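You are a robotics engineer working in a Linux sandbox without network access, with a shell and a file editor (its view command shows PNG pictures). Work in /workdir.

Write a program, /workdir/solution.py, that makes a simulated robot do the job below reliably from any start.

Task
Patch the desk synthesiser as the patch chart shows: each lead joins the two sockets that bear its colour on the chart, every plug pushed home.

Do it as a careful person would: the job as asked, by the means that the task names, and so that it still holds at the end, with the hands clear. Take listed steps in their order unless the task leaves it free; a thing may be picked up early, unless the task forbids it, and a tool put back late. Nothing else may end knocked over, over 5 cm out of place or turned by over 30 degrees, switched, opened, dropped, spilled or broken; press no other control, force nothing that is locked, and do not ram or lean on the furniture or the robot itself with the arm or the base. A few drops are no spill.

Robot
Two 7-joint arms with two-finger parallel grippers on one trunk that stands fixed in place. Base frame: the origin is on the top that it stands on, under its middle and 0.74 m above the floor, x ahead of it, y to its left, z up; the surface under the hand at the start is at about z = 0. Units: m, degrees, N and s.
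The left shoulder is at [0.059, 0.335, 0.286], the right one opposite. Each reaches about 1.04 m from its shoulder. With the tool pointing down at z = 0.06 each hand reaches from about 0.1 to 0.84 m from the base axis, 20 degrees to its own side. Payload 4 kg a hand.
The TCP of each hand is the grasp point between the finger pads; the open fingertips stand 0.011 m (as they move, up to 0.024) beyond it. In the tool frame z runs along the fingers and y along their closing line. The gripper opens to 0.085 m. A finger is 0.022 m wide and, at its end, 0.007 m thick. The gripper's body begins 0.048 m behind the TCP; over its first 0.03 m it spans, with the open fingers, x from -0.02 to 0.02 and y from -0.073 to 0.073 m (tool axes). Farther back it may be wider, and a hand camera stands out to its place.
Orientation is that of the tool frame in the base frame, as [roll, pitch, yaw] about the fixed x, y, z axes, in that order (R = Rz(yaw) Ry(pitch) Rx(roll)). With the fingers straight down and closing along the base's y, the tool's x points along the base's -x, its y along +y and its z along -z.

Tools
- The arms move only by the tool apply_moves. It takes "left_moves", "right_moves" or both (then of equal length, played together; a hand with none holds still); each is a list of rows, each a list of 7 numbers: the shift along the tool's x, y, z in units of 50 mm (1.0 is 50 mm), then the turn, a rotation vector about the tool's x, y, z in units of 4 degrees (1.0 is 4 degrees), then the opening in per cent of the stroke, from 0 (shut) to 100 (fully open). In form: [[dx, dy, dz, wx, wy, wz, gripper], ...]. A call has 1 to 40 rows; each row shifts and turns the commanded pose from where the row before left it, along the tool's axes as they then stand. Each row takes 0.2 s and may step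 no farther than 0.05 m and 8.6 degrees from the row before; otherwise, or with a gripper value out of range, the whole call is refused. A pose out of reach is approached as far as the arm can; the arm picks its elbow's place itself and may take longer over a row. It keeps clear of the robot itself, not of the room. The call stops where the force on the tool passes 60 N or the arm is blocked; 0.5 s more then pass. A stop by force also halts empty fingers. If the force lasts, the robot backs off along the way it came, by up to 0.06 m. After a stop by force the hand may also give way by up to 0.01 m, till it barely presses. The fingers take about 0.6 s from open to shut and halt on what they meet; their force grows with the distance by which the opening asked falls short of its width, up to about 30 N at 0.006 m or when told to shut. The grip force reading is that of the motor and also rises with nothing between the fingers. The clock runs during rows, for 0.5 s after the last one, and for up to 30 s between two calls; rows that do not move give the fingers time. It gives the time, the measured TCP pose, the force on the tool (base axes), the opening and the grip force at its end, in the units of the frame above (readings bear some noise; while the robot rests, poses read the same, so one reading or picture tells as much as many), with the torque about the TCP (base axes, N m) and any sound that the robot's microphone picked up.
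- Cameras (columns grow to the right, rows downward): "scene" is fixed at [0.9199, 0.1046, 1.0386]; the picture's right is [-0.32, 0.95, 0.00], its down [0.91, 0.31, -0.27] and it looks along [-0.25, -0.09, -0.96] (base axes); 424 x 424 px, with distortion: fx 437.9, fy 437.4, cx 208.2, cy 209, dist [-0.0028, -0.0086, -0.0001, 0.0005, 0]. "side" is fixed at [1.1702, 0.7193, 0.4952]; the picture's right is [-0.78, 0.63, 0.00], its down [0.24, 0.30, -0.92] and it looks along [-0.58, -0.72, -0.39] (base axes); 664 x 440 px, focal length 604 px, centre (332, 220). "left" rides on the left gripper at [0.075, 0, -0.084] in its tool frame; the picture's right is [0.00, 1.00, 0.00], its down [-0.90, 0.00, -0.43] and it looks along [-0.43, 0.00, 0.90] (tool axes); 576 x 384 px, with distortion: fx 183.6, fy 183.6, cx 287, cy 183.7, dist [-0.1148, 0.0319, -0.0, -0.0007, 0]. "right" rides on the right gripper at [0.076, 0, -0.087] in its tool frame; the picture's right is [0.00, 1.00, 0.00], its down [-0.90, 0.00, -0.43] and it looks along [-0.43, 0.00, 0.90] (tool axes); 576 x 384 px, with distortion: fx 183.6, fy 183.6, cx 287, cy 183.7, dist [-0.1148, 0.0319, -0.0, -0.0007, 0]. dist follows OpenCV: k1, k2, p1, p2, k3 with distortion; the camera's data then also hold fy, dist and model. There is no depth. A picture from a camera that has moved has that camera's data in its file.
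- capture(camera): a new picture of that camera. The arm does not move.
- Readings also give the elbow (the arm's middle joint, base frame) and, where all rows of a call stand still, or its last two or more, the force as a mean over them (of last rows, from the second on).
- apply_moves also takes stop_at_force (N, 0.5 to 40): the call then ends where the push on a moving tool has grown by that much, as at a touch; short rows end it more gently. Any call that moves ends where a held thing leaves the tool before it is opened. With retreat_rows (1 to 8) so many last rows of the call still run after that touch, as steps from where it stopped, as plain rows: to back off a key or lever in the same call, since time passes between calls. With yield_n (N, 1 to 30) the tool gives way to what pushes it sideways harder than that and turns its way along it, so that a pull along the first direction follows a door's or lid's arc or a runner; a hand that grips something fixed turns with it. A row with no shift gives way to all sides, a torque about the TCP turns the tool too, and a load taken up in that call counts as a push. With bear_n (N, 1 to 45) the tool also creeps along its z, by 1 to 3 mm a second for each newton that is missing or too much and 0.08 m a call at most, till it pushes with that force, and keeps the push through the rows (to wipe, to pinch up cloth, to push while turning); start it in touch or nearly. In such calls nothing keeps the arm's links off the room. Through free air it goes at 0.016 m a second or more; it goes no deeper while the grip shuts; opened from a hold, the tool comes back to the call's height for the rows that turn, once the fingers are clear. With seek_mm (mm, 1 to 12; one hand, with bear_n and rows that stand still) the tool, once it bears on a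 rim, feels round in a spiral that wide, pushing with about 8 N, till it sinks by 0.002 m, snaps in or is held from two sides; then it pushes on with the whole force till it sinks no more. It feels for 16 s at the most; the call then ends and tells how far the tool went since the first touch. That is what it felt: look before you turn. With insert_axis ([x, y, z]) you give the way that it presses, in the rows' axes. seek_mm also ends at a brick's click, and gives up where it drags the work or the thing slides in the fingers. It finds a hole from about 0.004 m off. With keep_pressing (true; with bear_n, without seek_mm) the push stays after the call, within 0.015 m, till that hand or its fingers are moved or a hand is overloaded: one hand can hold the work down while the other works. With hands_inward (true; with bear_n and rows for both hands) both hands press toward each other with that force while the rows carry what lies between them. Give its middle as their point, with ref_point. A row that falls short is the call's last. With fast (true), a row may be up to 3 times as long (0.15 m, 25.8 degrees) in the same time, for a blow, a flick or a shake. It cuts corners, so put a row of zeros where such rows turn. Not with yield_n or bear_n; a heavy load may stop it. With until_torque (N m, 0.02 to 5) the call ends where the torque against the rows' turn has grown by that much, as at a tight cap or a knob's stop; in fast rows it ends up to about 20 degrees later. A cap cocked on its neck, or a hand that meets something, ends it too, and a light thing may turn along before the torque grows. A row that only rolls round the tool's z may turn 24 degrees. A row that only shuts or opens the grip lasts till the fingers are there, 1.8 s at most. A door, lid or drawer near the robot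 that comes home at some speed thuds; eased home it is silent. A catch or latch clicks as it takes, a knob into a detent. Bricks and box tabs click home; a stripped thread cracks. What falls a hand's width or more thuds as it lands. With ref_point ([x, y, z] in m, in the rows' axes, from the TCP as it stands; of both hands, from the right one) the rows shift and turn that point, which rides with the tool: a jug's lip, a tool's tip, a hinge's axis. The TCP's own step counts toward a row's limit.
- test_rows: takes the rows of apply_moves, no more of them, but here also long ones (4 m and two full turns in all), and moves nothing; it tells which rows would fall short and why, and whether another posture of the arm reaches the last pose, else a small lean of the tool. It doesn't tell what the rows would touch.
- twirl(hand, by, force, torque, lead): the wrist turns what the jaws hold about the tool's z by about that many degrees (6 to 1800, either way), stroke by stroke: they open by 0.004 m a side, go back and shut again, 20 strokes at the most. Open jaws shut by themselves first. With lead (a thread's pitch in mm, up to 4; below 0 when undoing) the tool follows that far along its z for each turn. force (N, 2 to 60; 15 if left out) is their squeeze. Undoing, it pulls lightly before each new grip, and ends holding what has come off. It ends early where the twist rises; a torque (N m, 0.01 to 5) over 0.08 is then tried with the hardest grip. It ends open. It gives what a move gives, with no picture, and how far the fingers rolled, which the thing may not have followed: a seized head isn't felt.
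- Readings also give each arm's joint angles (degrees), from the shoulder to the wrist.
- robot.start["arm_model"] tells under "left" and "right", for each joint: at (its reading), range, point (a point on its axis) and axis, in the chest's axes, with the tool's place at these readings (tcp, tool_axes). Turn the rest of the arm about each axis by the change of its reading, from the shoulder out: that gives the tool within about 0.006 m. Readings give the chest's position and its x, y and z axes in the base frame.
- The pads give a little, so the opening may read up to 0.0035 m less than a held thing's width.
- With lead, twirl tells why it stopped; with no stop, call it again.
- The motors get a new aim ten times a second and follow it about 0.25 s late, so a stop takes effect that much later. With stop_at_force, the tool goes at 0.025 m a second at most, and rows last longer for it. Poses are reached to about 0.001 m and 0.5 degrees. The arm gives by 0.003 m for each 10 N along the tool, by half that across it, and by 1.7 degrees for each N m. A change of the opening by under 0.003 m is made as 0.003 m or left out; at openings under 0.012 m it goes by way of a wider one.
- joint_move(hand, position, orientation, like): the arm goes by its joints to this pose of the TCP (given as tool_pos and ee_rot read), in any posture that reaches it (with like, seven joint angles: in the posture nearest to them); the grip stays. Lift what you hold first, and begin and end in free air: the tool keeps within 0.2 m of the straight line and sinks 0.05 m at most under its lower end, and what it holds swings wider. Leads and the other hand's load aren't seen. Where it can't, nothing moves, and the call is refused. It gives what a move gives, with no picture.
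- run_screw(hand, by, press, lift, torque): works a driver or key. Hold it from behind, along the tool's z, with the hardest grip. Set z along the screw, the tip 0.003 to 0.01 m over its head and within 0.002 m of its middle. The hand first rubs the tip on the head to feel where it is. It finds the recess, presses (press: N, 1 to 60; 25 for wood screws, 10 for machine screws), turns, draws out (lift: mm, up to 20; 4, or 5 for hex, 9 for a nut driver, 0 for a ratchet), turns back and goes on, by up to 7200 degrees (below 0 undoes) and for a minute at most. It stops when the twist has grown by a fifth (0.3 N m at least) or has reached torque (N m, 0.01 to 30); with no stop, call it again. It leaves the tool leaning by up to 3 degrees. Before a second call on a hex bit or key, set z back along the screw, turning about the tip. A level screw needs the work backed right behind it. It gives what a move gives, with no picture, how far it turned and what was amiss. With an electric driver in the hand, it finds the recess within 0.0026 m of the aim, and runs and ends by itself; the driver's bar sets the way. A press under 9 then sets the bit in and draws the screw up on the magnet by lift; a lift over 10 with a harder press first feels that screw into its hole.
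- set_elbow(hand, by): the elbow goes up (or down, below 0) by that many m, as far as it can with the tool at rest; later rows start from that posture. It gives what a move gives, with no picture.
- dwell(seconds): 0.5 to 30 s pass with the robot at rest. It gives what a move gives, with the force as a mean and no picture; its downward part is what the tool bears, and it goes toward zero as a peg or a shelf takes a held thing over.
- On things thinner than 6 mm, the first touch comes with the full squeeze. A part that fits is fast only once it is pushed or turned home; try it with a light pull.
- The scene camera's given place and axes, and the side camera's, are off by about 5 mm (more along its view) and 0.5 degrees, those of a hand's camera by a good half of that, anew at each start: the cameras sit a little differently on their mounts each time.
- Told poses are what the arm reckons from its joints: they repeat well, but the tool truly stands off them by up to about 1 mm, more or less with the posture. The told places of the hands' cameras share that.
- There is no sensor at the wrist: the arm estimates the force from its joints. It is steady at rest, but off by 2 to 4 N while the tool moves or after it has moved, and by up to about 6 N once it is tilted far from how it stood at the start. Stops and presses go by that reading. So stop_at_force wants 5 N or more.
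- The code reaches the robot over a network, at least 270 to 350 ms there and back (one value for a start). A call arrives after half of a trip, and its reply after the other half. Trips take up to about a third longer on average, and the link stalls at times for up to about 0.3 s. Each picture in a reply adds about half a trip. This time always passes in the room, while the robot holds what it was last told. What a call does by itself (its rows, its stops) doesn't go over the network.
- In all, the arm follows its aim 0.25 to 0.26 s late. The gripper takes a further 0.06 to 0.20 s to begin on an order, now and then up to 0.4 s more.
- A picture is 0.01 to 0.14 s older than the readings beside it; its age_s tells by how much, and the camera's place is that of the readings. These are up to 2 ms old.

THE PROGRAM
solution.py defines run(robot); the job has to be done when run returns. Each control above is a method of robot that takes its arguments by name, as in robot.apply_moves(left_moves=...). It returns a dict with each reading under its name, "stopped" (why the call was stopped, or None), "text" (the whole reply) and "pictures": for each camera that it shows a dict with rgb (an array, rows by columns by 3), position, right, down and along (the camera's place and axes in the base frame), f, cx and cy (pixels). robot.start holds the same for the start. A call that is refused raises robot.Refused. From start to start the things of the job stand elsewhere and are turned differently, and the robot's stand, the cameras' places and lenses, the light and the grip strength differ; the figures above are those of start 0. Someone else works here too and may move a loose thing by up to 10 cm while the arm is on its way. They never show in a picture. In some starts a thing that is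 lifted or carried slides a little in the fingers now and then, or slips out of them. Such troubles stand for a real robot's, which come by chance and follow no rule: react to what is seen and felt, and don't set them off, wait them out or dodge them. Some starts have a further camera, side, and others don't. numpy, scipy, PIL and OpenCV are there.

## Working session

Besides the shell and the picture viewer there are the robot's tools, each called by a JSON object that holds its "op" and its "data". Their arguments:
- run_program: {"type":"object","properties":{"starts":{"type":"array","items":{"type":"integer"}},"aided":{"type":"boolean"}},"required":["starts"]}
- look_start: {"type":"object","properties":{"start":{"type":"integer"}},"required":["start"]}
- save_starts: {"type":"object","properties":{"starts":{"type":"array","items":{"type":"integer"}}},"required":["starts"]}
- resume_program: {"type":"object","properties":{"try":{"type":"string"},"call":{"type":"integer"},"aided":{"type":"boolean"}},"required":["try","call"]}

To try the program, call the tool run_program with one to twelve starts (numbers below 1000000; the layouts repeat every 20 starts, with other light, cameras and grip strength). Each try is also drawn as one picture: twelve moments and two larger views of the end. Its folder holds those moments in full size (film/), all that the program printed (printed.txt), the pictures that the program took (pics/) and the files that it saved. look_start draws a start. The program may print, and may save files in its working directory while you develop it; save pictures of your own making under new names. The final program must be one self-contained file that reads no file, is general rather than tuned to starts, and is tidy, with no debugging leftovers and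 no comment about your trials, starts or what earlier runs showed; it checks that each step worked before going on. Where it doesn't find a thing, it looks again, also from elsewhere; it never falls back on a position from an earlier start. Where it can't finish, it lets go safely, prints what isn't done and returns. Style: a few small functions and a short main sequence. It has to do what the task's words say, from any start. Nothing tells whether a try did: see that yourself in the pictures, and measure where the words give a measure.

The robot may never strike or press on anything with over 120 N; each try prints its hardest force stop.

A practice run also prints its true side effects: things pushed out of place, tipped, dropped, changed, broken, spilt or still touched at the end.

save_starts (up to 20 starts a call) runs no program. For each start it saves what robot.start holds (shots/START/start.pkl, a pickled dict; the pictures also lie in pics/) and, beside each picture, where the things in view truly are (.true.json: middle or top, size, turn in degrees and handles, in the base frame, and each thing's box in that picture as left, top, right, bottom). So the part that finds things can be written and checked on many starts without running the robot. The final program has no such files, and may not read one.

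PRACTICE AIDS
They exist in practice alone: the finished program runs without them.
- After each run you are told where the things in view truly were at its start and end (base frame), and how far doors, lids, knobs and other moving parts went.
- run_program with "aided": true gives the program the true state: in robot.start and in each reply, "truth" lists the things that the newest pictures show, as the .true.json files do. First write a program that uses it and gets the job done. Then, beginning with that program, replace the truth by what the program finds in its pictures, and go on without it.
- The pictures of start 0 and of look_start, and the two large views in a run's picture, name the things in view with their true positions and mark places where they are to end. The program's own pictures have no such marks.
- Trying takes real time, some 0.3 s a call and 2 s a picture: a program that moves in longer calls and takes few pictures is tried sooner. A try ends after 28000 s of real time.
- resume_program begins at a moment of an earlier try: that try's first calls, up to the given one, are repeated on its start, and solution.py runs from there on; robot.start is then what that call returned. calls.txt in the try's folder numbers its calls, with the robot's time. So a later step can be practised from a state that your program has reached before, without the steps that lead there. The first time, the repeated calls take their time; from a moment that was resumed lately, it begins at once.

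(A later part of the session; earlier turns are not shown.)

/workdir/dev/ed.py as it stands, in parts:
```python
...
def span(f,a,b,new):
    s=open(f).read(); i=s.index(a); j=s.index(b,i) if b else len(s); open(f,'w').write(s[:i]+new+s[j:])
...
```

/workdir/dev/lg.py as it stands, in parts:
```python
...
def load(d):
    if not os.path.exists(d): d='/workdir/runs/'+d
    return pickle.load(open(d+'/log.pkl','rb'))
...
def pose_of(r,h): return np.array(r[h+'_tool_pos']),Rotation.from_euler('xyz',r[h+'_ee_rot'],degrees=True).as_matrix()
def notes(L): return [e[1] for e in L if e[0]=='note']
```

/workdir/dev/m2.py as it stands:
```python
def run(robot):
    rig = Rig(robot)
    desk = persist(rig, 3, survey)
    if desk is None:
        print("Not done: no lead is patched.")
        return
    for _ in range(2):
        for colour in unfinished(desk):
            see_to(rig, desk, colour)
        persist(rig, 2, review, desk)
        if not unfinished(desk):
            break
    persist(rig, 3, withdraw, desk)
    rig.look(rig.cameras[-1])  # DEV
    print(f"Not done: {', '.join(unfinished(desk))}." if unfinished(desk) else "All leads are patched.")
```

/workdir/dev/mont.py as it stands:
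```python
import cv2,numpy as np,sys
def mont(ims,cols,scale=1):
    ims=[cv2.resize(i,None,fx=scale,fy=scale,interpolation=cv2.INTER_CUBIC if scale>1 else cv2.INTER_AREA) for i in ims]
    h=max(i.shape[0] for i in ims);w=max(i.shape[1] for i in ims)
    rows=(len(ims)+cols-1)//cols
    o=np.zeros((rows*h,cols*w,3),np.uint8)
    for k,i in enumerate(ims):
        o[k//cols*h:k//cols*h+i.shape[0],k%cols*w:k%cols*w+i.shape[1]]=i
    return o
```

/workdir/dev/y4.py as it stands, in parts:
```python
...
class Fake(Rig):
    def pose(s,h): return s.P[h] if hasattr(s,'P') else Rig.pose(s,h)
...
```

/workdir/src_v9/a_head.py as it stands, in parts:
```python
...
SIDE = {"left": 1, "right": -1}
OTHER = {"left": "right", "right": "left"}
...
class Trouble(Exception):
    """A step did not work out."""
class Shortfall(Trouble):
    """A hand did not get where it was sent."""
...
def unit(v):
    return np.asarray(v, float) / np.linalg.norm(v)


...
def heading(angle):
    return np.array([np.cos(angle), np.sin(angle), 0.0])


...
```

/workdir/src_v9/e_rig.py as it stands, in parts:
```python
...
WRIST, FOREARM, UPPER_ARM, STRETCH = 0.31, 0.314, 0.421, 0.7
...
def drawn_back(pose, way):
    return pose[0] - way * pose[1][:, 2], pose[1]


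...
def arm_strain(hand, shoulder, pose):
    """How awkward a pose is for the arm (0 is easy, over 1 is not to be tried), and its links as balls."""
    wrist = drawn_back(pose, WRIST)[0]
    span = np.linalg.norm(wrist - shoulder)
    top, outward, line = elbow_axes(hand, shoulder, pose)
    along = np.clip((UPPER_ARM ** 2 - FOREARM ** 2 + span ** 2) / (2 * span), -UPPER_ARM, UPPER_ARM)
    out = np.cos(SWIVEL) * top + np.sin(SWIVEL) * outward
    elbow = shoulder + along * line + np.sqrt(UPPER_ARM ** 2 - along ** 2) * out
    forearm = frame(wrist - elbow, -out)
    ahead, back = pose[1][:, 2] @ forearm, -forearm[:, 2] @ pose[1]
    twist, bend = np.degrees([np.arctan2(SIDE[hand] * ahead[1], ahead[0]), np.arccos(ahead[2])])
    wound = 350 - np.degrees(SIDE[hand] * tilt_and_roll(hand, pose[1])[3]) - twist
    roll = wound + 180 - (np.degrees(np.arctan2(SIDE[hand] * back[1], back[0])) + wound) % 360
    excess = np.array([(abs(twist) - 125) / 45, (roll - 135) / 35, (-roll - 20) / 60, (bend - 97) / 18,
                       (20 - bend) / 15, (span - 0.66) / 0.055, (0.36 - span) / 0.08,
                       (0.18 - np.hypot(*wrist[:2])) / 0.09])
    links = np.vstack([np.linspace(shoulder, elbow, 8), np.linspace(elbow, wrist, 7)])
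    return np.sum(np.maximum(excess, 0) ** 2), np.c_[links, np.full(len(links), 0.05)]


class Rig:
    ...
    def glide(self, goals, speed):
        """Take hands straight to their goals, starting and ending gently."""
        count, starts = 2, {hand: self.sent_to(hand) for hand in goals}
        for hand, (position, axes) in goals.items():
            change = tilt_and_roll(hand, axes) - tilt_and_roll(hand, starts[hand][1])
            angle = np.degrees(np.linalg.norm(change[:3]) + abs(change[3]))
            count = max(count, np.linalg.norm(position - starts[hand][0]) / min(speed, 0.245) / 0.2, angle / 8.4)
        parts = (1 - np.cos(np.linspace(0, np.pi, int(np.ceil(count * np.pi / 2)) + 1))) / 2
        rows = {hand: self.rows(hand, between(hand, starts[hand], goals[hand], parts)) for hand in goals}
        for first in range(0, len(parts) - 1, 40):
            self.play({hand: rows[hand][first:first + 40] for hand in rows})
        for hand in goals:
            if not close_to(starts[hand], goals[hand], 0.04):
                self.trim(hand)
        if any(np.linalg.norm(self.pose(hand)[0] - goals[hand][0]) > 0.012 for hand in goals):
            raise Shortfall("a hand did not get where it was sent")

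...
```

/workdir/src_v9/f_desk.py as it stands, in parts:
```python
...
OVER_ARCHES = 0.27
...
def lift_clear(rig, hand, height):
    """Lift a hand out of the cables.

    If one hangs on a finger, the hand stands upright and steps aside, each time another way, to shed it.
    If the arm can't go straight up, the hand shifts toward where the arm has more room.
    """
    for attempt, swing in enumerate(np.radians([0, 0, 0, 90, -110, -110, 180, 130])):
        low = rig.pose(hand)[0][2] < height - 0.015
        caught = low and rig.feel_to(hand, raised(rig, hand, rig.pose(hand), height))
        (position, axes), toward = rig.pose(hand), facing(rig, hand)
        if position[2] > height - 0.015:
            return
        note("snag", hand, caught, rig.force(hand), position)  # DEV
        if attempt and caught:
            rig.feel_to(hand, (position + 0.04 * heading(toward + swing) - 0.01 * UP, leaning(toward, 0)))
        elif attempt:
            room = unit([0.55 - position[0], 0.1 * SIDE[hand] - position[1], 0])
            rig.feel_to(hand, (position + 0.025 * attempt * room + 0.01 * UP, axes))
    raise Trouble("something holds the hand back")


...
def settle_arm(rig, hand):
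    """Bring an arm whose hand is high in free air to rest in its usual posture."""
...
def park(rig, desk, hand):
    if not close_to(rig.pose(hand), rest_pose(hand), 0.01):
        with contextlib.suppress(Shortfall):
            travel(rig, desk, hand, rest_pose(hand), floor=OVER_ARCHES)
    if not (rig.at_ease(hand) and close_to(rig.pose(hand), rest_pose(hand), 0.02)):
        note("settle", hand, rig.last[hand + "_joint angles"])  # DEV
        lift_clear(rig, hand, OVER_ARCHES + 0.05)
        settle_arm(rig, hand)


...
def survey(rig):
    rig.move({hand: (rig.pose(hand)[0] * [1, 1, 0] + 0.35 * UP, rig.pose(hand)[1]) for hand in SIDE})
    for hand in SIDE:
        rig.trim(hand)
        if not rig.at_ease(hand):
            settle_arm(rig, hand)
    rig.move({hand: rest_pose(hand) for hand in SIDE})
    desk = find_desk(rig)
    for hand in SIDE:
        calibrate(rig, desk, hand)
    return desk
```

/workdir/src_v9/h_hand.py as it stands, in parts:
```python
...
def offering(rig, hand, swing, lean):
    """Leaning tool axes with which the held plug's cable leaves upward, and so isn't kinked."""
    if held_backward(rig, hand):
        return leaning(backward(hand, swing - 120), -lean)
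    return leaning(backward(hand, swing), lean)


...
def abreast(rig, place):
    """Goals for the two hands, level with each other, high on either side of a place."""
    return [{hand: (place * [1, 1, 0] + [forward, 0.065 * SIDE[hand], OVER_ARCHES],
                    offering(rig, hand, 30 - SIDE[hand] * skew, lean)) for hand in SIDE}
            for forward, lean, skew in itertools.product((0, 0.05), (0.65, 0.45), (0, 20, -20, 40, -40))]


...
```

```bash
cd /workdir && cat runs/043_start335/printed.txt
```

```text
[ 0.1441 -0.1729  0.2622] [[-0.53425597 -0.19877698  0.82161929]
 [-0.75455677  0.55029841 -0.35751328]
 [-0.38107038 -0.81096201 -0.44398873]] [-0.11060198 -0.06207088  0.39983651] [0.164, 0.0082, 0.5369]
x left hand would fall short: row 1, 2, 3, 4, 5, 6, 7, 8, 9, 10 (row 1: the arm would meet the robot's body; short by 0.006 m and 0.0 degrees; no clear posture reaches the last pose from here; it does with the tool turned by [-3.0, 
y left hand would fall short: row 1, 2, 3, 4, 5, 6, 7, 8, 9, 10 (row 1: the arm would meet the robot's body; short by 0.006 m and 0.0 degrees; no clear posture reaches the last pose from here; it does with the tool turned by [-3.0, 
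my every row is in reach
z left hand would fall short: row 1, 2, 3, 4, 5, 6, 7, 8, 9, 10 (row 1: the arm would meet the robot's body; short by 0.006 m and 0.0 degrees; no clear posture reaches the last pose from here; it does with the tool turned by [4.0, 1
mz every row is in reach
f every row is in reach
xy left hand would fall short: row 1, 2, 3, 4, 5, 6, 7, 8, 9, 10 (row 1: the arm would meet the robot's body; short by 0.006 m and 0.0 degrees; no clear posture reaches the last pose from here; it does with the tool turned by [-3.0, 
upright left hand would fall short: row 1, 2 (row 1: the arm would meet the robot's body; short by 0.0 m and 7.0 degrees; another posture of the arm reaches the last pose)
upright+x left hand would fall short: row 1, 2, 3, 4, 5, 6 (row 1: the arm would meet the robot's body; short by 0.01 m and 7.0 degrees; another posture of the arm reaches the last pose)
clock: 922.5
left_tool_pos: [0.1441, -0.1729, 0.2622]
left_ee_rot: [-118.7, 22.4, -125.3]
left_contact_force: [-3.7, -1.1, 0.8]
left_ft_torque: [0.19, 0.0, 0.51]
left_gripper_width: 0.0424
left_grasp_force: 0.1
left_joint angles: [73.7, 54.2, -68.3, 106.1, 95.8, 115.0, -26.7]
left_elbow: [0.164, 0.0
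clock: 923.7
left_tool_pos: [0.1441, -0.1729, 0.2622]
left_ee_rot: [-118.7, 22.4, -125.3]
left_contact_force: [-3.6, -0.8, 0.3]
left_ft_torque: [0.15, -0.01, 0.48]
left_gripper_width: 0.0424
left_grasp_force: 0.0
left_joint angles: [73.1, 55.5, -70.1, 106.1, 96.8, 116.9, -26.5]
left_elbow: [0.1689, 
clock: 930.6
left_tool_pos: [0.4796, 0.4999, 0.3394]
left_ee_rot: [-180.0, -0.2, -94.2]
left_contact_force: [-1.2, 0.1, -1.0]
left_ft_torque: [0.09, -0.09, -0.02]
left_gripper_width: 0.0424
left_grasp_force: 0.1
left_joint angles: [-61.4, 37.3, -76.4, 75.0, 36.0, 93.9, 85.4]
left_elbow: [0.1709, 0.5549, 0.624]
right_tool_pos: [0.2228, -0.2551, 0.3951]
right_ee_rot: [-179.9, 5.5, -161.9]
right_cont
```

```bash
cd /workdir && cat dev/z4.py dev/y7.py; sed -n 1,40p dev/lg.py
```

```text
from lg import *
import collections
for d in sorted(glob.glob('runs/03[4-9]*')):
    try: L=load(d)
    except Exception: continue
    cur={}; out=[]; col=None
    def flush():
        global cur
        if cur: out.append(f"{col}:"+",".join(f"{k}{v:.0f}" for k,v in cur.items() if v>92))
        cur={}
    for e in L:
        if e[0]=='note':
            if e[1].startswith('====='): flush(); col=e[1].split()[1][0]
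            if e[1].startswith('TROUBLE') and 'slip' in e[1] or e[1].startswith('snag') and 'False' not in e[1]: flush(); out.append('*'+e[1].split()[0][:2]+'*')
        elif e[0]=='call' and e[2]=='apply_moves':
            held=pickle.loads(e[6])['Rig']['held']
            if all(held.values()):
                P={h:pose_of(e[4],h) for h in SIDE}
                if abs(P['left'][0][2]-P['right'][0][2])<0.13:
                    for h in SIDE:
                        if held[h][1][0]<0: continue
                        v=unit((P[OTHER[h]][0]-P[h][0])*[1,1,0]); f=-unit(P[h][1][:,0]*[1,1,0])
                        k=h[0].upper()+('s' if 'side_by_side' in e[5] else 'i' if 'inspect' in e[5] else 'd' if 'drop_plug' in e[5] else 'c')
                        cur[k]=max(cur.get(k,0),np.degrees(np.arccos(v@f)))
    flush()
    s=' '.join(x for x in out if not x.endswith(':'))
    print(d[5:],re.sub(r'(\*sn\* ?)+','*sn* ',s)[:330])
from lg import *
class R: pass
def at(run,n):
    L=load(run); r=R(); r.start=dict(L[0][1]); r.start['pictures']={c:dict(p,rgb=cv2.imdecode(p['rgb'],1)) for c,p in r.start['pictures'].items()}
    rig=Rig(r); calls=[e for e in L if e[0]=='call']; rig.last=[e for e in calls if e[1]<=n and 'clock' in e[4]][-1][4]
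    st=pickle.loads([e for e in calls if e[1]==n+1][0][6]); desk=Desk.__new__(Desk); vars(desk).update(st['Desk']); vars(rig).update({k:v for k,v in st['Rig'].items() if k!='first'})
    return rig,desk
if __name__=='__main__':
    rig,desk=at('035_start99',569); rig.unlucky=[]; hand='left'; hold=rig.held[hand]; print(hold,desk.seated)
    s=socket_place(desk,hand,3)
    for swing in sorted(SWINGS)+[-45]:
        pose=over(s,0.015,azimuth(desk,hand,swing),hold); out=[]
        for g in (drawn_back(pose,0.07),drawn_back(pose,0.04),drawn_back(pose,-0.015),(np.r_[drawn_back(pose,0.035)[0][:2],0.19],pose[1])):
            strain,b=body(rig,hand,g); out.append((round(strain,1),round(crowding(desk.gaps(b[:,:3]),b[:,3]),1)))
        print(swing,[tuple(map(float,o)) for o in out])
import sys,pickle,glob,re,os;sys.path.insert(0,'/workdir/dev')
from mont import *
exec(''.join(open(f).read() for f in sorted(glob.glob('/workdir/src/[a-y]_*.py'))))
np.set_printoptions(precision=4,suppress=True,linewidth=200)
def note(*a): pass
def batch(k=-1):
    ds=sorted(glob.glob('/workdir/runs/*'),key=lambda d:(d.split('/')[-1][:3],int(d.split('start')[-1])));ids=sorted({d.split('/')[-1][:3] for d in ds}); i=ids[k] if isinstance(k,int) else k
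    return [d for d in ds if d.split('/')[-1][:3]==i]
def load(d):
    if not os.path.exists(d): d='/workdir/runs/'+d
    return pickle.load(open(d+'/log.pkl','rb'))
def pic(e):
    c=e[3]['camera'];p=dict(e[4]['pictures'][c]);p['rgb']=cv2.imdecode(p['rgb'],1);return c,p
def caps(L):
    out=[];last=L[0][1];mount={h:np.zeros(6) for h in SIDE};synth=None
    for e in L:
        if e[0]=='note':
            m=re.match(r'mount (\w+) (\[.*?\]) (\[.*?\])',e[1])
            if m: mount=dict(mount);mount[m[1]]=np.array(eval(m[2]));synth=np.array(eval(m[3]))
        if e[0]!='call':continue
        if e[2]=='capture': out.append(dict(n=e[1],e=e,cam=e[3]['camera'],st=e[5],last=last,mount=mount,synth=synth,truth=e[4].get('truth')))
        elif 'clock' in e[4]: last=e[4]
    return out
def vw(c):
    cam,p=pic(c['e']);v=View(cam,p);v.raw=p['rgb'];return v.shifted(c['mount'][cam]) if cam in SIDE else v
def pose_of(r,h): return np.array(r[h+'_tool_pos']),Rotation.from_euler('xyz',r[h+'_ee_rot'],degrees=True).as_matrix()
def notes(L): return [e[1] for e in L if e[0]=='note']
```

```bash
cd /workdir && cat > dev/z5.py <<'E'
from lg import *
for d in sorted(glob.glob('runs/03[4-9]*')):
    try: L=load(d)
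    except Exception: continue
    w=[]
    for e in L:
        if e[0]=='call' and e[2]=='apply_moves':
            for h in SIDE:
                if h+'_moves' in e[3]:
                    p=drawn_back(pose_of(e[4],h),WRIST)[0]
                    w.append((round(float(p[0]),2),round(float(p[1]),2),round(float(p[2]),2),h[0],e[1],e[5][:50], 'body' in e[4]['text']))
    w.sort(); print(d[5:],w[0][:6],sum(x[0]<0.03 for x in w),[x[4] for x in w if x[6]][:6])
E
python3 dev/z5.py
```

```text
034_start50 (0.24, 0.02, 0.37, 'l', 517, ['play', 'glide', 'move', 'come_over', 'take_aim', 'plug_in', 'patch']) 0 []
034_start51 (0.19, -0.02, 0.34, 'l', 533, ['play', 'glide', 'move', 'come_over', 'take_aim', 'plug_in', 'patch']) 0 []
034_start53 (0.26, 0.03, 0.36, 'l', 544, ['play', 'glide', 'move', 'come_over', 'take_aim', 'plug_in', 'patch']) 0 []
034_start54 (0.18, -0.02, 0.34, 'l', 527, ['play', 'glide', 'move', 'come_over', 'take_aim', 'plug_in', 'patch']) 0 []
034_start56 (0.23, 0.0, 0.35, 'l', 555, ['play', 'glide', 'move', 'take_dangling', 'hand_over', 'take_both', 'patch']) 0 []
034_start68 (0.24, -0.01, 0.37, 'l', 653, ['play', 'glide', 'move', 'come_over', 'take_aim', 'plug_in', 'patch']) 0 []
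035_start115 (-0.05, -0.11, 0.41, 'l', 321, ['play', 'glide', 'move', 'take_dangling', 'hand_over', 'take_both', 'patch']) 7 []
035_start57 (0.23, -0.07, 0.35, 'r', 712, ['play', 'glide', 'move', 'come_over', 'take_aim', 'plug_in', 'patch']) 0 []
035_start62 (0.24, 0.04, 0.38, 'l', 529, ['play', 'glide', 'move', 'come_over', 'take_aim', 'plug_in', 'patch']) 0 []
035_start72 (0.22, -0.01, 0.36, 'l', 597, ['play', 'glide', 'move', 'come_over', 'take_aim', 'plug_in', 'patch']) 0 []
035_start81 (0.23, 0.02, 0.34, 'r', 537, ['play', 'glide', 'move', 'take_dangling', 'hand_over', 'take_both', 'patch']) 0 []
035_start99 (0.16, -0.01, 0.39, 'l', 584, ['play', 'glide', 'move', 'take_up', 'inspect', 'patch', 'persist']) 0 []
036_start119 (0.17, 0.06, 0.43, 'l', 597, ['play', 'glide', 'move', 'take_up', 'inspect', 'patch', 'persist']) 0 []
036_start135 (-0.08, 0.07, 0.49, 'l', 278, ['play', 'glide', 'move', 'let_go', 'ease_arms', 'patch', 'persist']) 13 []
036_start155 (-0.02, -0.09, 0.43, 'l', 309, ['play', 'glide', 'move', 'take_dangling', 'hand_over', 'take_both', 'patch']) 8 []
036_start175 (-0.04, -0.08, 0.34, 'l', 345, ['play', 'glide', 'move', 'take_dangling', 'hand_over', 'take_both', 'patch']) 6 []
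036_start86 (0.19, 0.06, 0.46, 'l', 607, ['play', 'glide', 'move', 'take_up', 'inspect', 'patch', 'persist']) 0 []
037_start195 (-0.09, -0.12, 0.24, 'l', 1168, ['play', 'glide', 'move', 'take_dangling', 'hand_over', 'take_both', 'patch']) 3 []
037_start215 (0.12, -0.08, 0.41, 'l', 108, ['play', 'glide', 'move', 'take_dangling', 'hand_over', 'take_both', 'patch']) 0 []
037_start235 (0.05, -0.21, 0.75, 'r', 527, ['play', 'glide', 'move', 'let_go', 'ease_arms', 'set_aside', 'persist']) 0 []
037_start255 (0.12, -0.17, 0.51, 'r', 1659, ['play', 'glide', 'move', 'travel', 'visit', 'look_down', 'pick_up']) 0 []
038_start101 (0.25, 0.04, 0.35, 'l', 588, ['play', 'glide', 'move', 'come_over', 'take_aim', 'plug_in', 'patch']) 0 []
038_start275 (0.06, -0.05, 0.57, 'l', 1014, ['play', 'glide', 'move', 'find_dangling', 'hand_over', 'take_both', 'patch']) 0 []
038_start295 (-0.06, -0.14, 0.37, 'l', 586, ['play', 'glide', 'move', 'take_dangling', 'hand_over', 'take_both', 'patch']) 4 []
039_start102 (0.22, 0.03, 0.35, 'l', 545, ['play', 'glide', 'move', 'come_over', 'take_aim', 'plug_in', 'patch']) 0 []
039_start139 (0.17, -0.01, 0.38, 'l', 598, ['play', 'glide', 'move', 'come_over', 'take_aim', 'plug_in', 'patch']) 0 []
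039_start315 (0.12, -0.09, 0.41, 'l', 827, ['play', 'glide', 'move', 'take_dangling', 'hand_over', 'take_both', 'patch']) 0 []
039_start335 (-0.11, -0.1, 0.32, 'l', 426, ['feel_to', 'let_go', 'back_off', 'persist', 'see_to', 'run', 'run']) 360 [458, 465, 467, 469, 471, 473]
```

```bash
cd /workdir && cat dev/y4.py dev/ed.py; python3 dev/z4.py | tail -16
```

```text
from lg import *
import time,json
st=pickle.load(open('dev/stands.pkl','rb'))
class R: pass
P={'purple':[9,13],'red':[10,11],'orange':[8,12],'green':[4,7],'blue':[3,6],'yellow':[2,5]}
class Fake(Rig):
    def pose(s,h): return s.P[h] if hasattr(s,'P') else Rig.pose(s,h)
    def move(s,g,speed=0): s.P.update(g)
    def look(s,c): return None
    def reaches(s,r): return True
    def at_ease(s,h): return True
G=inspect.__globals__
G['measure_hold']=lambda *a: [9,9]; G['lift_clear']=lambda *a: None; G['follow_synth']=lambda *a: None; G['settle_arm']=lambda *a: None
def sw(rig,desk,h): return round(SIDE[h]*np.degrees((desk.synth[3]-facing(rig,h))%(2*np.pi)-np.pi))
a=np.radians(float(sys.argv[2])) if len(sys.argv)>2 else None
HOLD=TAKING_HOLD if a is None else (np.array([0.0006,0,0.0235]),np.array([np.sin(a),0,np.cos(a)]))
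for s in eval(sys.argv[1]):
    r=R();r.start=pickle.load(open(f'shots/{s}/start.pkl','rb'));rig=Fake(r);rig.P={h:rest_pose(h) for h in SIDE};desk=Desk(*st[s]);desk.patches=P;desk.stands={h:desk.synth for h in SIDE};out=[]
    G['note']=lambda *a: out.append(f"{a[1]:.1f}")
    t=time.time()
    for col in working_order(P):
        so=sockets_of(desk,col);rig.held={h:HOLD for h in SIDE};rig.opening={h:0 for h in SIDE};out.append('|'+col[0])
        try:
            side_by_side(rig, desk, to_base(desk.synth, np.mean(SOCKETS[desk.patches[col]], axis=0) - [0.02, 0, 0]))
            for h in so: inspect(rig,desk,h,col,so[h]);out[-1]+=f"/{sw(rig,desk,h)}"
            for h in list(so)[::-1]:
                come_over(rig,desk,h,so[h],rig.held[h],0.015);out[-1]+=f"/{sw(rig,desk,h)}";rig.held[h]=None;rig.P[h]=(rig.P[h][0]+0.1*UP,rig.P[h][1]);desk.seated.add(so[h])
        except Trouble: out.append('FAIL')
    print(s,' '.join(out),round(time.time()-t))
def sub(f,a,b):
    s=open(f).read(); assert s.count(a)==1,(f,a,s.count(a)); open(f,'w').write(s.replace(a,b))
def span(f,a,b,new):
    s=open(f).read(); i=s.index(a); j=s.index(b,i) if b else len(s); open(f,'w').write(s[:i]+new+s[j:])
A,B,C,D,E,F,G,H,I,J=[f'/workdir/src/{n}.py' for n in 'a_head b_survey c_sockets d_plugs e_rig f_desk g_pick h_hand i_insert j_job'.split()]
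M='/workdir/dev/m2.py'
036_start119 r:Rc112 *TR* g:Lc101 b:Lc101 y:Lc101
036_start135 p:Rs100,Li108 r:Rs100,Li111,Ri110,Rc142 o:Rs100,Li109 g:Li110 b:Rs100,Li109 y:Rs100,Li110,Rc101
036_start155 p:Rs100,Li109 r:Rs100,Li111,Ri110,Rc122 *TR* o:Rs100,Li109 g:Li109 b:Rs100,Li110 y:Rs100,Li110,Rc102 o:Ls179,Rs167,Li109
036_start175 p:Li108,Lc92 r:Li111,Ri110,Rc121 o:Li109 g:Li109 *TR* g:Li109 b:Li110 y:Li110 *TR* y:Li110,Rc101
036_start86 p:Lc102 o:Rc103 g:Li93,Lc102
037_start195 p:Li108,Lc92 r:Rs96,Li111,Ri111,Rc106 o:Li109 g:Li109,Lc93 *sn* b:Li109 y:Li112 *TR* y:Li114
037_start215 p:Li108,Lc93 r:Li111,Ri110,Rc121 *sn* o:Li108,Lc92 g:Li107,Lc103 b:Li109 y:Rs100,Li111
037_start235 p:Li109,Lc92 r:Li111,Ri109,Rc119 *sn* r:Rc118,Ls151,Li109,Ri109 *TR* *TR* o:Li109 g:Li109,Lc92 b:Rs148,Li109,Rc102 y:Li111,Rc101
037_start255 p:Li108 r:Li111,Ri110,Rc121 *sn* o:Li109 *TR* o:Li109,Rc121 *TR* o:Li110 o:Ls143,Li110 g:Li110 *TR* g:Li108 g:Li110,Rc96
038_start101 o:Lc102 *TR* b:Lc101,Rc105 *sn* y:Lc103 *sn* 
038_start275 p:Li108,Lc92 *TR* r:Li111,Ri110,Rc125 *TR* o:Li109 g:Li109,Lc92 *TR* *TR* b:Rs172,Li108,Rc104 y:Li112,Rc101
038_start295 p:Li109,Lc93 r:Rs100,Ls93,Li111 r:Rs100,Li111,Ri110,Rc122 o:Li109 g:Li106 *TR* g:Li110,Lc94 b:Rs100 *TR* b:Li109 y:Li111,Rc102
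039_start102 o:Lc117 *sn* b:Rc104 y:Lc102
039_start139 *TR*
039_start315 p:Li108,Lc92 r:Rs100,Li111,Ri111,Rc120 o:Rs100 *TR* o:Li109 g:Li109,Lc92 b:Rs100 *TR* b:Li109 y:Li111,Rc101
039_start335 p:Li108,Lc92 r:Rs100 *TR* *TR* r:Ls154,Rs96,Li110,Ri110
```

View /workdir/runs/039_start335/film.png

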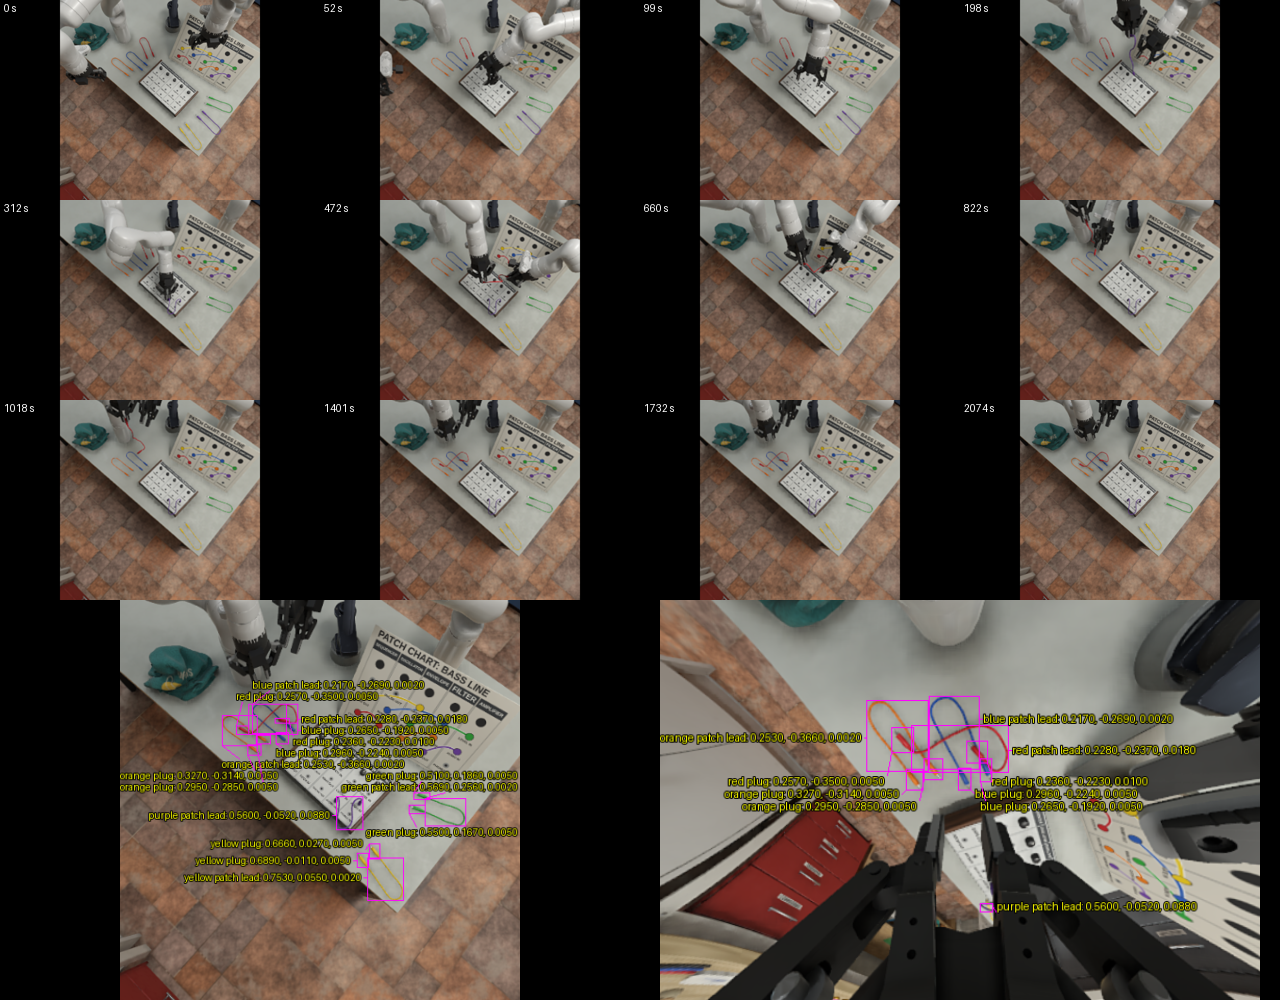

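```bash
cd /workdir && python3 dev/y4.py "[15,19,6,1,0]" > /tmp/y4_before.txt; python3 dev/z1.py > /tmp/z1_before.txt; cat /tmp/y4_before.txt /tmp/z1_before.txt
python3 - <<'E'
import sys; sys.path.insert(0,'dev'); from ed import *
sub(E,"""                       (0.18 - np.hypot(*wrist[:2])) / 0.09])""","""                       (0.18 - np.hypot(*wrist[:2])) / 0.09, (0.1 - wrist[0]) / 0.06])""")
sub(F,"""    raise Trouble("something holds the hand back")""","""    raise Trouble("something holds the hand back") if caught else Shortfall("the arm can't lift the hand")""")
sub(F,"""        lift_clear(rig, hand, OVER_ARCHES + 0.05)
        settle_arm(rig, hand)""","""        with contextlib.suppress(Shortfall if rig.pose(hand)[0][2] > 0.2 else ()):
            lift_clear(rig, hand, OVER_ARCHES + 0.05)
        settle_arm(rig, hand)""")
sub(H,"""    return [{hand: (place * [1, 1, 0] + [forward, 0.065 * SIDE[hand], OVER_ARCHES],
                    offering(rig, hand, 30 - SIDE[hand] * skew, lean)) for hand in SIDE}""","""    return [{hand: (place * [1, 1, 0] + [forward, 0, OVER_ARCHES] + 0.065 * heading(np.radians(skew + 90 * side)),
                    offering(rig, hand, 30 - side * skew, lean)) for hand, side in SIDE.items()}""")
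sub(H,"swing - 120","swing - 150")
sub(F,"""    for hand in goals:
        (strain, balls), others""","""    for hand in SIDE:
        if all(rig.held.values()):  # a cable that runs back past a hand catches on its knuckles
            back = np.sign(rig.held[hand][1][0]) * unit(poses[hand][1][:, 0] * [1, 1, 0])
            total += (max(unit(poses[OTHER[hand]][0] - poses[hand][0]) @ back - 0.15, 0) / 0.4) ** 2
    for hand in goals:
        (strain, balls), others""")
E
python3 dev/y4.py "[15,19,6,1,0]"; python3 dev/z1.py
```

```text
15 |p 0.2 0.3/40 0.2/10 0.2/10 0.2/30 |r 0.3 0.2/10 0.2/20 0.2/30 0.3/0 |o 0.2 0.2/30 0.2/20 0.2/20 0.2/20 |g 0.2 0.2/30 0.2/10 0.3/10 0.2/30 |b 0.2 0.2/30 0.2/20 0.2/20 0.2/20 |y 0.3 0.3/10 0.2/20 0.5/20 0.3/10 21
19 |p 0.2 0.2/30 0.3/-15 0.3/-15 0.2/30 |r 0.2 0.3/0 0.2/30 0.2/30 0.3/-15 |o 0.2 0.2/30 0.2/0 0.3/-15 0.2/20 |g 0.2 0.2/20 0.3/-15 0.5/-30 0.3/10 |b 0.2 0.2/0 0.3/-15 0.5/-30 0.3/0 |y 0.2 0.3/-15 0.2/10 0.9/-30 0.3/-15 22
6 |p 0.2 0.2/30 0.3/-30 0.3/-30 0.2/30 |r 0.2 0.2/30 0.2/30 0.2/20 0.3/10 |o 0.2 0.2/30 0.3/-15 0.3/-15 0.2/20 |g 0.2 0.2/30 0.3/-30 0.3/-30 0.2/30 |b 0.2 0.2/30 0.3/-15 0.3/-15 0.2/20 |y 0.2 0.2/10 0.3/-15 0.3/-15 0.3/0 21
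1 |p 0.2 0.2/30 0.2/30 0.2/40 0.2/30 |r 0.2 0.2/30 0.2/30 0.2/30 0.2/30 |o 0.2 0.2/30 0.2/30 0.3/10 0.2/20 |g 0.2 0.2/30 0.3/-15 0.3/-15 0.2/30 |b 0.2 0.2/30 0.2/50 0.3/-15 0.2/30 |y 0.2 0.2/30 0.2/20 0.2/10 0.2/30 22
0 |p 0.2 0.2/30 0.2/30 0.2/40 0.2/30 |r 0.2 0.2/30 0.2/30 0.2/30 0.2/30 |o 0.2 0.2/30 0.2/30 0.3/0 0.2/20 |g 0.2 0.2/30 0.3/-15 0.3/-15 0.2/30 |b 0.2 0.2/30 0.2/50 0.3/-15 0.2/30 |y 0.2 0.2/30 0.2/20 0.2/10 0.2/20 22
15 -48 left -90: [-0.08  0.26  0.16] 0.8 ab 0.0 -> [ 0.   -0.22  0.16] 0.5 [0.0, 0.0, 0.0, 0.0] | -65: [-0.08  0.26  0.16] 0.8 ab 0.0 -> [ 0.   -0.22  0.16] 0.5 [0.0, 0.0, 0.0, 0.0]
15 -48 right -90: [ 0.   -0.26  0.16] 0.3 ab 0.0 -> [-0.08  0.22  0.16] 0.0 [0.0, 0.0, 0.0, 0.0] | -65: [ 0.   -0.26  0.16] 0.3 ab 0.0 -> [-0.08  0.22  0.16] 0.0 [0.0, 0.0, 0.0, 0.0]
1 2 left -90: [-0.04  0.26  0.16] 0.4 ab 0.0 -> [-0.08 -0.26  0.16] 0.0 [0.0, 0.0, 0.0, 0.0] | -65: [-0.04  0.26  0.16] 0.4 ab 0.0 -> [-0.08 -0.26  0.16] 0.0 [0.0, 0.0, 0.0, 0.0]
1 2 right -90: [-0.08 -0.26  0.16] 0.2 ab 0.0 -> [-0.08  0.22  0.16] 0.1 [0.5, 0.6, 0.6, 0.7] | -65: [-0.08 -0.26  0.16] 0.2 ab 0.0 -> [-0.08  0.22  0.16] 0.1 [0.5, 0.6, 0.6, 0.7]
0 -2 left -90: [-0.04  0.26  0.16] 0.4 ab 0.0 -> [-0.04 -0.26  0.16] 0.0 [0.1, 0.1, 0.2, 0.3] | -65: [-0.04  0.26  0.16] 0.4 ab 0.0 -> [-0.04 -0.26  0.16] 0.0 [0.1, 0.1, 0.2, 0.3]
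0 -2 right -90: [-0.04 -0.26  0.16] 0.2 ab 0.0 -> [-0.08  0.22  0.16] 0.0 [0.3, 0.4, 0.4, 0.5] | -65: [-0.04 -0.26  0.16] 0.2 ab 0.0 -> [-0.08  0.22  0.16] 0.0 [0.3, 0.4, 0.4, 0.5]
6 -3 left -90: [-0.04  0.26  0.16] 0.1 ab 0.0 -> [-0.04 -0.26  0.16] 0.0 [0.0, 0.0, 0.0, 0.0] | -65: [-0.04  0.26  0.16] 0.1 ab 0.0 -> [-0.04 -0.26  0.16] 0.0 [0.0, 0.0, 0.0, 0.0]
6 -3 right -90: [-0.04 -0.26  0.16] 0.0 ab 0.0 -> [-0.04  0.22  0.16] 0.1 [0.4, 0.4, 0.4, 0.4] | -65: [-0.04 -0.26  0.16] 0.0 ab 0.0 -> [-0.04  0.22  0.16] 0.1 [0.4, 0.4, 0.4, 0.4]
12 -1 left -90: [-0.04  0.26  0.16] 0.1 ab 0.0 -> [-0.04 -0.26  0.16] 0.0 [0.2, 0.2, 0.2, 0.2] | -65: [-0.04  0.26  0.16] 0.1 ab 0.0 -> [-0.04 -0.26  0.16] 0.0 [0.2, 0.2, 0.2, 0.2]
12 -1 right -90: [-0.04 -0.26  0.16] 0.1 ab 0.0 -> [-0.08  0.26  0.16] 0.1 [0.3, 0.3, 0.3, 0.3] | -65: [-0.04 -0.26  0.16] 0.1 ab 0.0 -> [-0.08  0.26  0.16] 0.1 [0.3, 0.3, 0.3, 0.3]
19 -1 left -90: [-0.04  0.26  0.16] 0.0 ab 0.0 -> [-0.04 -0.26  0.16] 0.0 [0.1, 0.1, 0.1, 0.1] | -65: [-0.04  0.26  0.16] 0.0 ab 0.0 -> [-0.04 -0.26  0.16] 0.0 [0.1, 0.1, 0.1, 0.1]
19 -1 right -90: [-0.04 -0.26  0.16] 0.0 ab 0.0 -> [-0.04  0.26  0.16] 0.0 [0.2, 0.2, 0.2, 0.2] | -65: [-0.04 -0.26  0.16] 0.0 ab 0.0 -> [-0.04  0.26  0.16] 0.0 [0.2, 0.2, 0.2, 0.2]
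15 |p 0.2 0.4/40 0.2/10 0.2/10 0.2/30 |r 0.3 0.4/10 0.3/20 0.2/30 0.3/0 |o 0.2 0.2/30 0.2/20 0.2/20 0.2/20 |g 0.2 0.2/30 0.2/10 0.3/10 0.2/30 |b 0.2 0.3/20 0.2/20 0.2/20 0.2/20 |y 0.3 0.6/10 0.2/20 0.5/20 0.3/10 22
19 |p 0.2 0.2/30 0.3/-15 0.3/-15 0.2/30 |r 0.2 0.3/0 0.2/30 0.2/30 0.3/-15 |o 0.2 0.2/30 0.2/0 0.3/-15 0.2/20 |g 0.2 0.2/20 0.3/-15 0.5/-30 0.3/10 |b 0.2 0.2/0 0.3/-15 0.5/-30 0.3/0 |y 0.2 0.3/-15 0.3/0 0.9/-30 0.3/-15 22
6 |p 0.2 0.2/30 0.3/-30 0.3/-30 0.2/30 |r 0.2 0.2/30 0.2/30 0.2/20 0.3/10 |o 0.2 0.2/30 0.3/-15 0.3/-15 0.2/20 |g 0.2 0.2/30 0.3/-30 0.3/-30 0.2/30 |b 0.2 0.2/30 0.3/-15 0.3/-15 0.2/20 |y 0.2 0.2/10 0.3/-15 0.3/-15 0.3/0 22
1 |p 0.2 0.2/30 0.2/30 0.2/40 0.2/30 |r 0.2 0.2/30 0.2/30 0.2/30 0.2/30 |o 0.2 0.2/30 0.2/30 0.3/10 0.2/20 |g 0.2 0.2/30 0.3/-15 0.3/-15 0.2/30 |b 0.2 0.2/30 0.2/50 0.3/-15 0.2/30 |y 0.2 0.2/30 0.2/20 0.2/10 0.2/30 22
0 |p 0.2 0.2/30 0.2/30 0.2/40 0.2/30 |r 0.2 0.2/30 0.2/30 0.2/30 0.2/30 |o 0.2 0.2/30 0.2/30 0.3/0 0.2/20 |g 0.2 0.2/30 0.3/-15 0.3/-15 0.2/30 |b 0.2 0.2/30 0.2/50 0.3/-15 0.2/30 |y 0.2 0.2/30 0.2/20 0.2/10 0.2/20 22
15 -48 left -90: [-0.08  0.26  0.16] 0.8 ab 0.0 -> [-0.04 -0.    0.24] 0.0 [0.0, 0.0, 0.0, 0.0] | -65: [-0.08  0.26  0.16] 0.8 ab 0.0 -> [-0.04 -0.    0.24] 0.0 [0.0, 0.0, 0.0, 0.0]
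15 -48 right -90: [ 0.   -0.26  0.16] 0.3 ab 0.0 -> [-0.08  0.22  0.16] 0.0 [0.0, 0.0, 0.0, 0.0] | -65: [ 0.   -0.26  0.16] 0.3 ab 0.0 -> [-0.08  0.22  0.16] 0.0 [0.0, 0.0, 0.0, 0.0]
1 2 left -90: [-0.04  0.26  0.16] 0.4 ab 0.0 -> [-0.08 -0.26  0.16] 0.0 [0.0, 0.0, 0.0, 0.0] | -65: [-0.04  0.26  0.16] 0.4 ab 0.0 -> [-0.08 -0.26  0.16] 0.0 [0.0, 0.0, 0.0, 0.0]
1 2 right -90: [-0.08 -0.26  0.16] 0.2 ab 0.0 -> [-0.08  0.22  0.16] 0.0 [0.4, 0.4, 0.4, 0.4] | -65: [-0.08 -0.26  0.16] 0.2 ab 0.0 -> [-0.08  0.22  0.16] 0.0 [0.4, 0.4, 0.4, 0.4]
0 -2 left -90: [-0.04  0.26  0.16] 0.4 ab 0.0 -> [-0.04 -0.26  0.16] 0.0 [0.1, 0.1, 0.1, 0.1] | -65: [-0.04  0.26  0.16] 0.4 ab 0.0 -> [-0.04 -0.26  0.16] 0.0 [0.1, 0.1, 0.1, 0.1]
0 -2 right -90: [-0.04 -0.26  0.16] 0.2 ab 0.0 -> [-0.08  0.22  0.16] 0.0 [0.3, 0.3, 0.3, 0.3] | -65: [-0.04 -0.26  0.16] 0.2 ab 0.0 -> [-0.08  0.22  0.16] 0.0 [0.3, 0.3, 0.3, 0.3]
6 -3 left -90: [-0.04  0.26  0.16] 0.1 ab 0.0 -> [-0.04 -0.26  0.16] 0.0 [0.0, 0.0, 0.0, 0.0] | -65: [-0.04  0.26  0.16] 0.1 ab 0.0 -> [-0.04 -0.26  0.16] 0.0 [0.0, 0.0, 0.0, 0.0]
6 -3 right -90: [-0.04 -0.26  0.16] 0.0 ab 0.0 -> [-0.08  0.22  0.16] 0.0 [0.3, 0.3, 0.3, 0.3] | -65: [-0.04 -0.26  0.16] 0.0 ab 0.0 -> [-0.08  0.22  0.16] 0.0 [0.3, 0.3, 0.3, 0.3]
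12 -1 left -90: [-0.04  0.26  0.16] 0.1 ab 0.0 -> [-0.04 -0.26  0.16] 0.0 [0.2, 0.2, 0.2, 0.2] | -65: [-0.04  0.26  0.16] 0.1 ab 0.0 -> [-0.04 -0.26  0.16] 0.0 [0.2, 0.2, 0.2, 0.2]
12 -1 right -90: [-0.04 -0.26  0.16] 0.1 ab 0.0 -> [-0.08  0.26  0.16] 0.0 [0.3, 0.3, 0.3, 0.3] | -65: [-0.04 -0.26  0.16] 0.1 ab 0.0 -> [-0.08  0.26  0.16] 0.0 [0.3, 0.3, 0.3, 0.3]
19 -1 left -90: [-0.04  0.26  0.16] 0.0 ab 0.0 -> [-0.04 -0.26  0.16] 0.0 [0.1, 0.1, 0.1, 0.1] | -65: [-0.04  0.26  0.16] 0.0 ab 0.0 -> [-0.04 -0.26  0.16] 0.0 [0.1, 0.1, 0.1, 0.1]
19 -1 right -90: [-0.04 -0.26  0.16] 0.0 ab 0.0 -> [-0.04  0.26  0.16] 0.0 [0.2, 0.2, 0.2, 0.2] | -65: [-0.04 -0.26  0.16] 0.0 ab 0.0 -> [-0.04  0.26  0.16] 0.0 [0.2, 0.2, 0.2, 0.2]
```

```bash
cd /workdir && python3 - <<'E'
import sys; sys.path.insert(0,'dev'); from ed import *
span(F,"""    for hand in SIDE:
        if all(rig.held.values()):""","""    for hand in goals:
        (strain, balls), others""","")
E
python3 dev/z1.py | head -4
cat > dev/z6.py <<'E'
from lg import *
import collections
for d in sorted(glob.glob('runs/03[4-9]*')):
    try: L=load(d)
    except Exception: continue
    print(d[5:],' '.join(re.sub(r'spot (.)\w+ ([\d.]+) \((\d+), ?\d+\)',lambda m:f"{m[1]}{int(m[3])%4}",n) if n.startswith('spot') else '*' for n in notes(L) if n.startswith('spot') or n.startswith('TROUBLE'))[:200])
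E
python3 dev/z6.py
```

```text
15 -48 left -90: [-0.08  0.26  0.16] 0.8 ab 0.0 -> [-0.04 -0.    0.24] 0.0 [0.0, 0.0, 0.0, 0.0] | -65: [-0.08  0.26  0.16] 0.8 ab 0.0 -> [-0.04 -0.    0.24] 0.0 [0.0, 0.0, 0.0, 0.0]
15 -48 right -90: [ 0.   -0.26  0.16] 0.3 ab 0.0 -> [-0.08  0.22  0.16] 0.0 [0.0, 0.0, 0.0, 0.0] | -65: [ 0.   -0.26  0.16] 0.3 ab 0.0 -> [-0.08  0.22  0.16] 0.0 [0.0, 0.0, 0.0, 0.0]
1 2 left -90: [-0.04  0.26  0.16] 0.4 ab 0.0 -> [-0.08 -0.26  0.16] 0.0 [0.0, 0.0, 0.0, 0.0] | -65: [-0.04  0.26  0.16] 0.4 ab 0.0 -> [-0.08 -0.26  0.16] 0.0 [0.0, 0.0, 0.0, 0.0]
1 2 right -90: [-0.08 -0.26  0.16] 0.2 ab 0.0 -> [-0.08  0.22  0.16] 0.0 [0.4, 0.4, 0.4, 0.4] | -65: [-0.08 -0.26  0.16] 0.2 ab 0.0 -> [-0.08  0.22  0.16] 0.0 [0.4, 0.4, 0.4, 0.4]
034_start50 l1 r0 r0 l1 r0 l1
034_start51 l0 r0 r0 l0 r0 l0
034_start53 l1 r0 r0 l1 r0 l1
034_start54 l0 r0 r0 l0 r0 l0
034_start56 l0 r0 l0 r0 l0 * r0 l0
034_start68 l1 r0 r0 l1 r0 l0 r0
035_start115 l0 r1 l1 r1 * r1 l1 * l1 * l1 * l1 * l1 * l1 * l1 * l1 * * * * l1 l1 r1 * r1 * * * *
035_start57 l1 r0 r0 l0 r0 r0 l1
035_start62 l1 r0 r0 l1 r0 l1
035_start72 l0 r0 * * r0 r0 l0 r0 l0 r0
035_start81 l1 r0 r0 l1 r0 l1 * l1 l0 r0
035_start99 l0 r0 l0 r0 l0 r0 * * * r0 l0
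036_start119 l0 r0 l0 r0 * l0 l0 r0 l0
036_start135 l0 r1 l1 r1 * r1 * r1 * r1 * * * * * r1 l1 l1 * l1 l1 r1 l0 r1 * * * * * * * *
036_start155 l0 r1 l1 r1 * r1 l1 * l1 r1 * r1 * r1 * r1 * r1 * r1 * r1 * l1 l1 r1 l0 r1 l0 * l1 * l0 r1 * r1 * r1 * r1 * r1 * r1 *
036_start175 l0 r1 * l1 * l1 r1 r1 l1 l1 * l1 l1 r1 l0 r1 * l1
036_start86 l1 r0 r0 l0 l1 r0 l0 l1
037_start195 l0 r1 l1 r1 * r3 * r3 * r3 * l1 * l0 * l1 * l1 * l1 * l0 * l0 * l0 * l1 * l0 * r1 l1 l1 l1 r1 l0 r1 * l1 * l1 * l0 * l1 * l1 * l1 * r1 l1 * l1 * l1 * l1 * l1
037_start215 l0 r1 l1 r1 * r3 r3 l1 l1 l1 r3 * r3 * l1 r3
037_start235 l0 r1 l1 r1 * r3 * r0 * * l1 * * r0 * * * * * * * * r1 l1 l1 l1 r1 * r1 l0 r1 * * * * * * * * * *
037_start255 l0 r3 l1 r3 * r3 l1 * r3 * r3 * r3 * r3 * l1 * r3 * l1 * r3 * r3 * r3 * r3 * r3 * r3 * r3 l1 * r3 * r3 * r3 * r3 * l1 * l0 * r3 l1 * r3 * r3 * r3
038_start101 l1 r0 r0 l1 r0 l1 * l0 * * r0 l0 r0 *
038_start275 * l0 r3 l0 r1 * r3 r1 l1 * r1 l1 l0 l0 r1 * l0 r3 * r1 * r1 * r3 * r0 * r1 * * * * l0 r1 * r3 * r1 l0 r3
038_start295 l0 r3 l0 r1 * l1 * l1 * l0 * l0 * l0 * l0 * l0 r1 r3 l1 l1 * l1 * l1 * l1 l0 r1 * r3 l0 r3
039_start102 l1 r0 r0 l1 r0 l1
039_start139 l0 r0 l0 r0 l0 r0 * r0 l0
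039_start315 l0 r1 l0 r1 l0 r1 * r1 l1 l0 r1 * r1 l0 r1
039_start335 l0 r3 l0 r1 * r3 * r3 * r3 * r1 * r1 * r1 * * * * * * * * * * * * * * * * * * *
```

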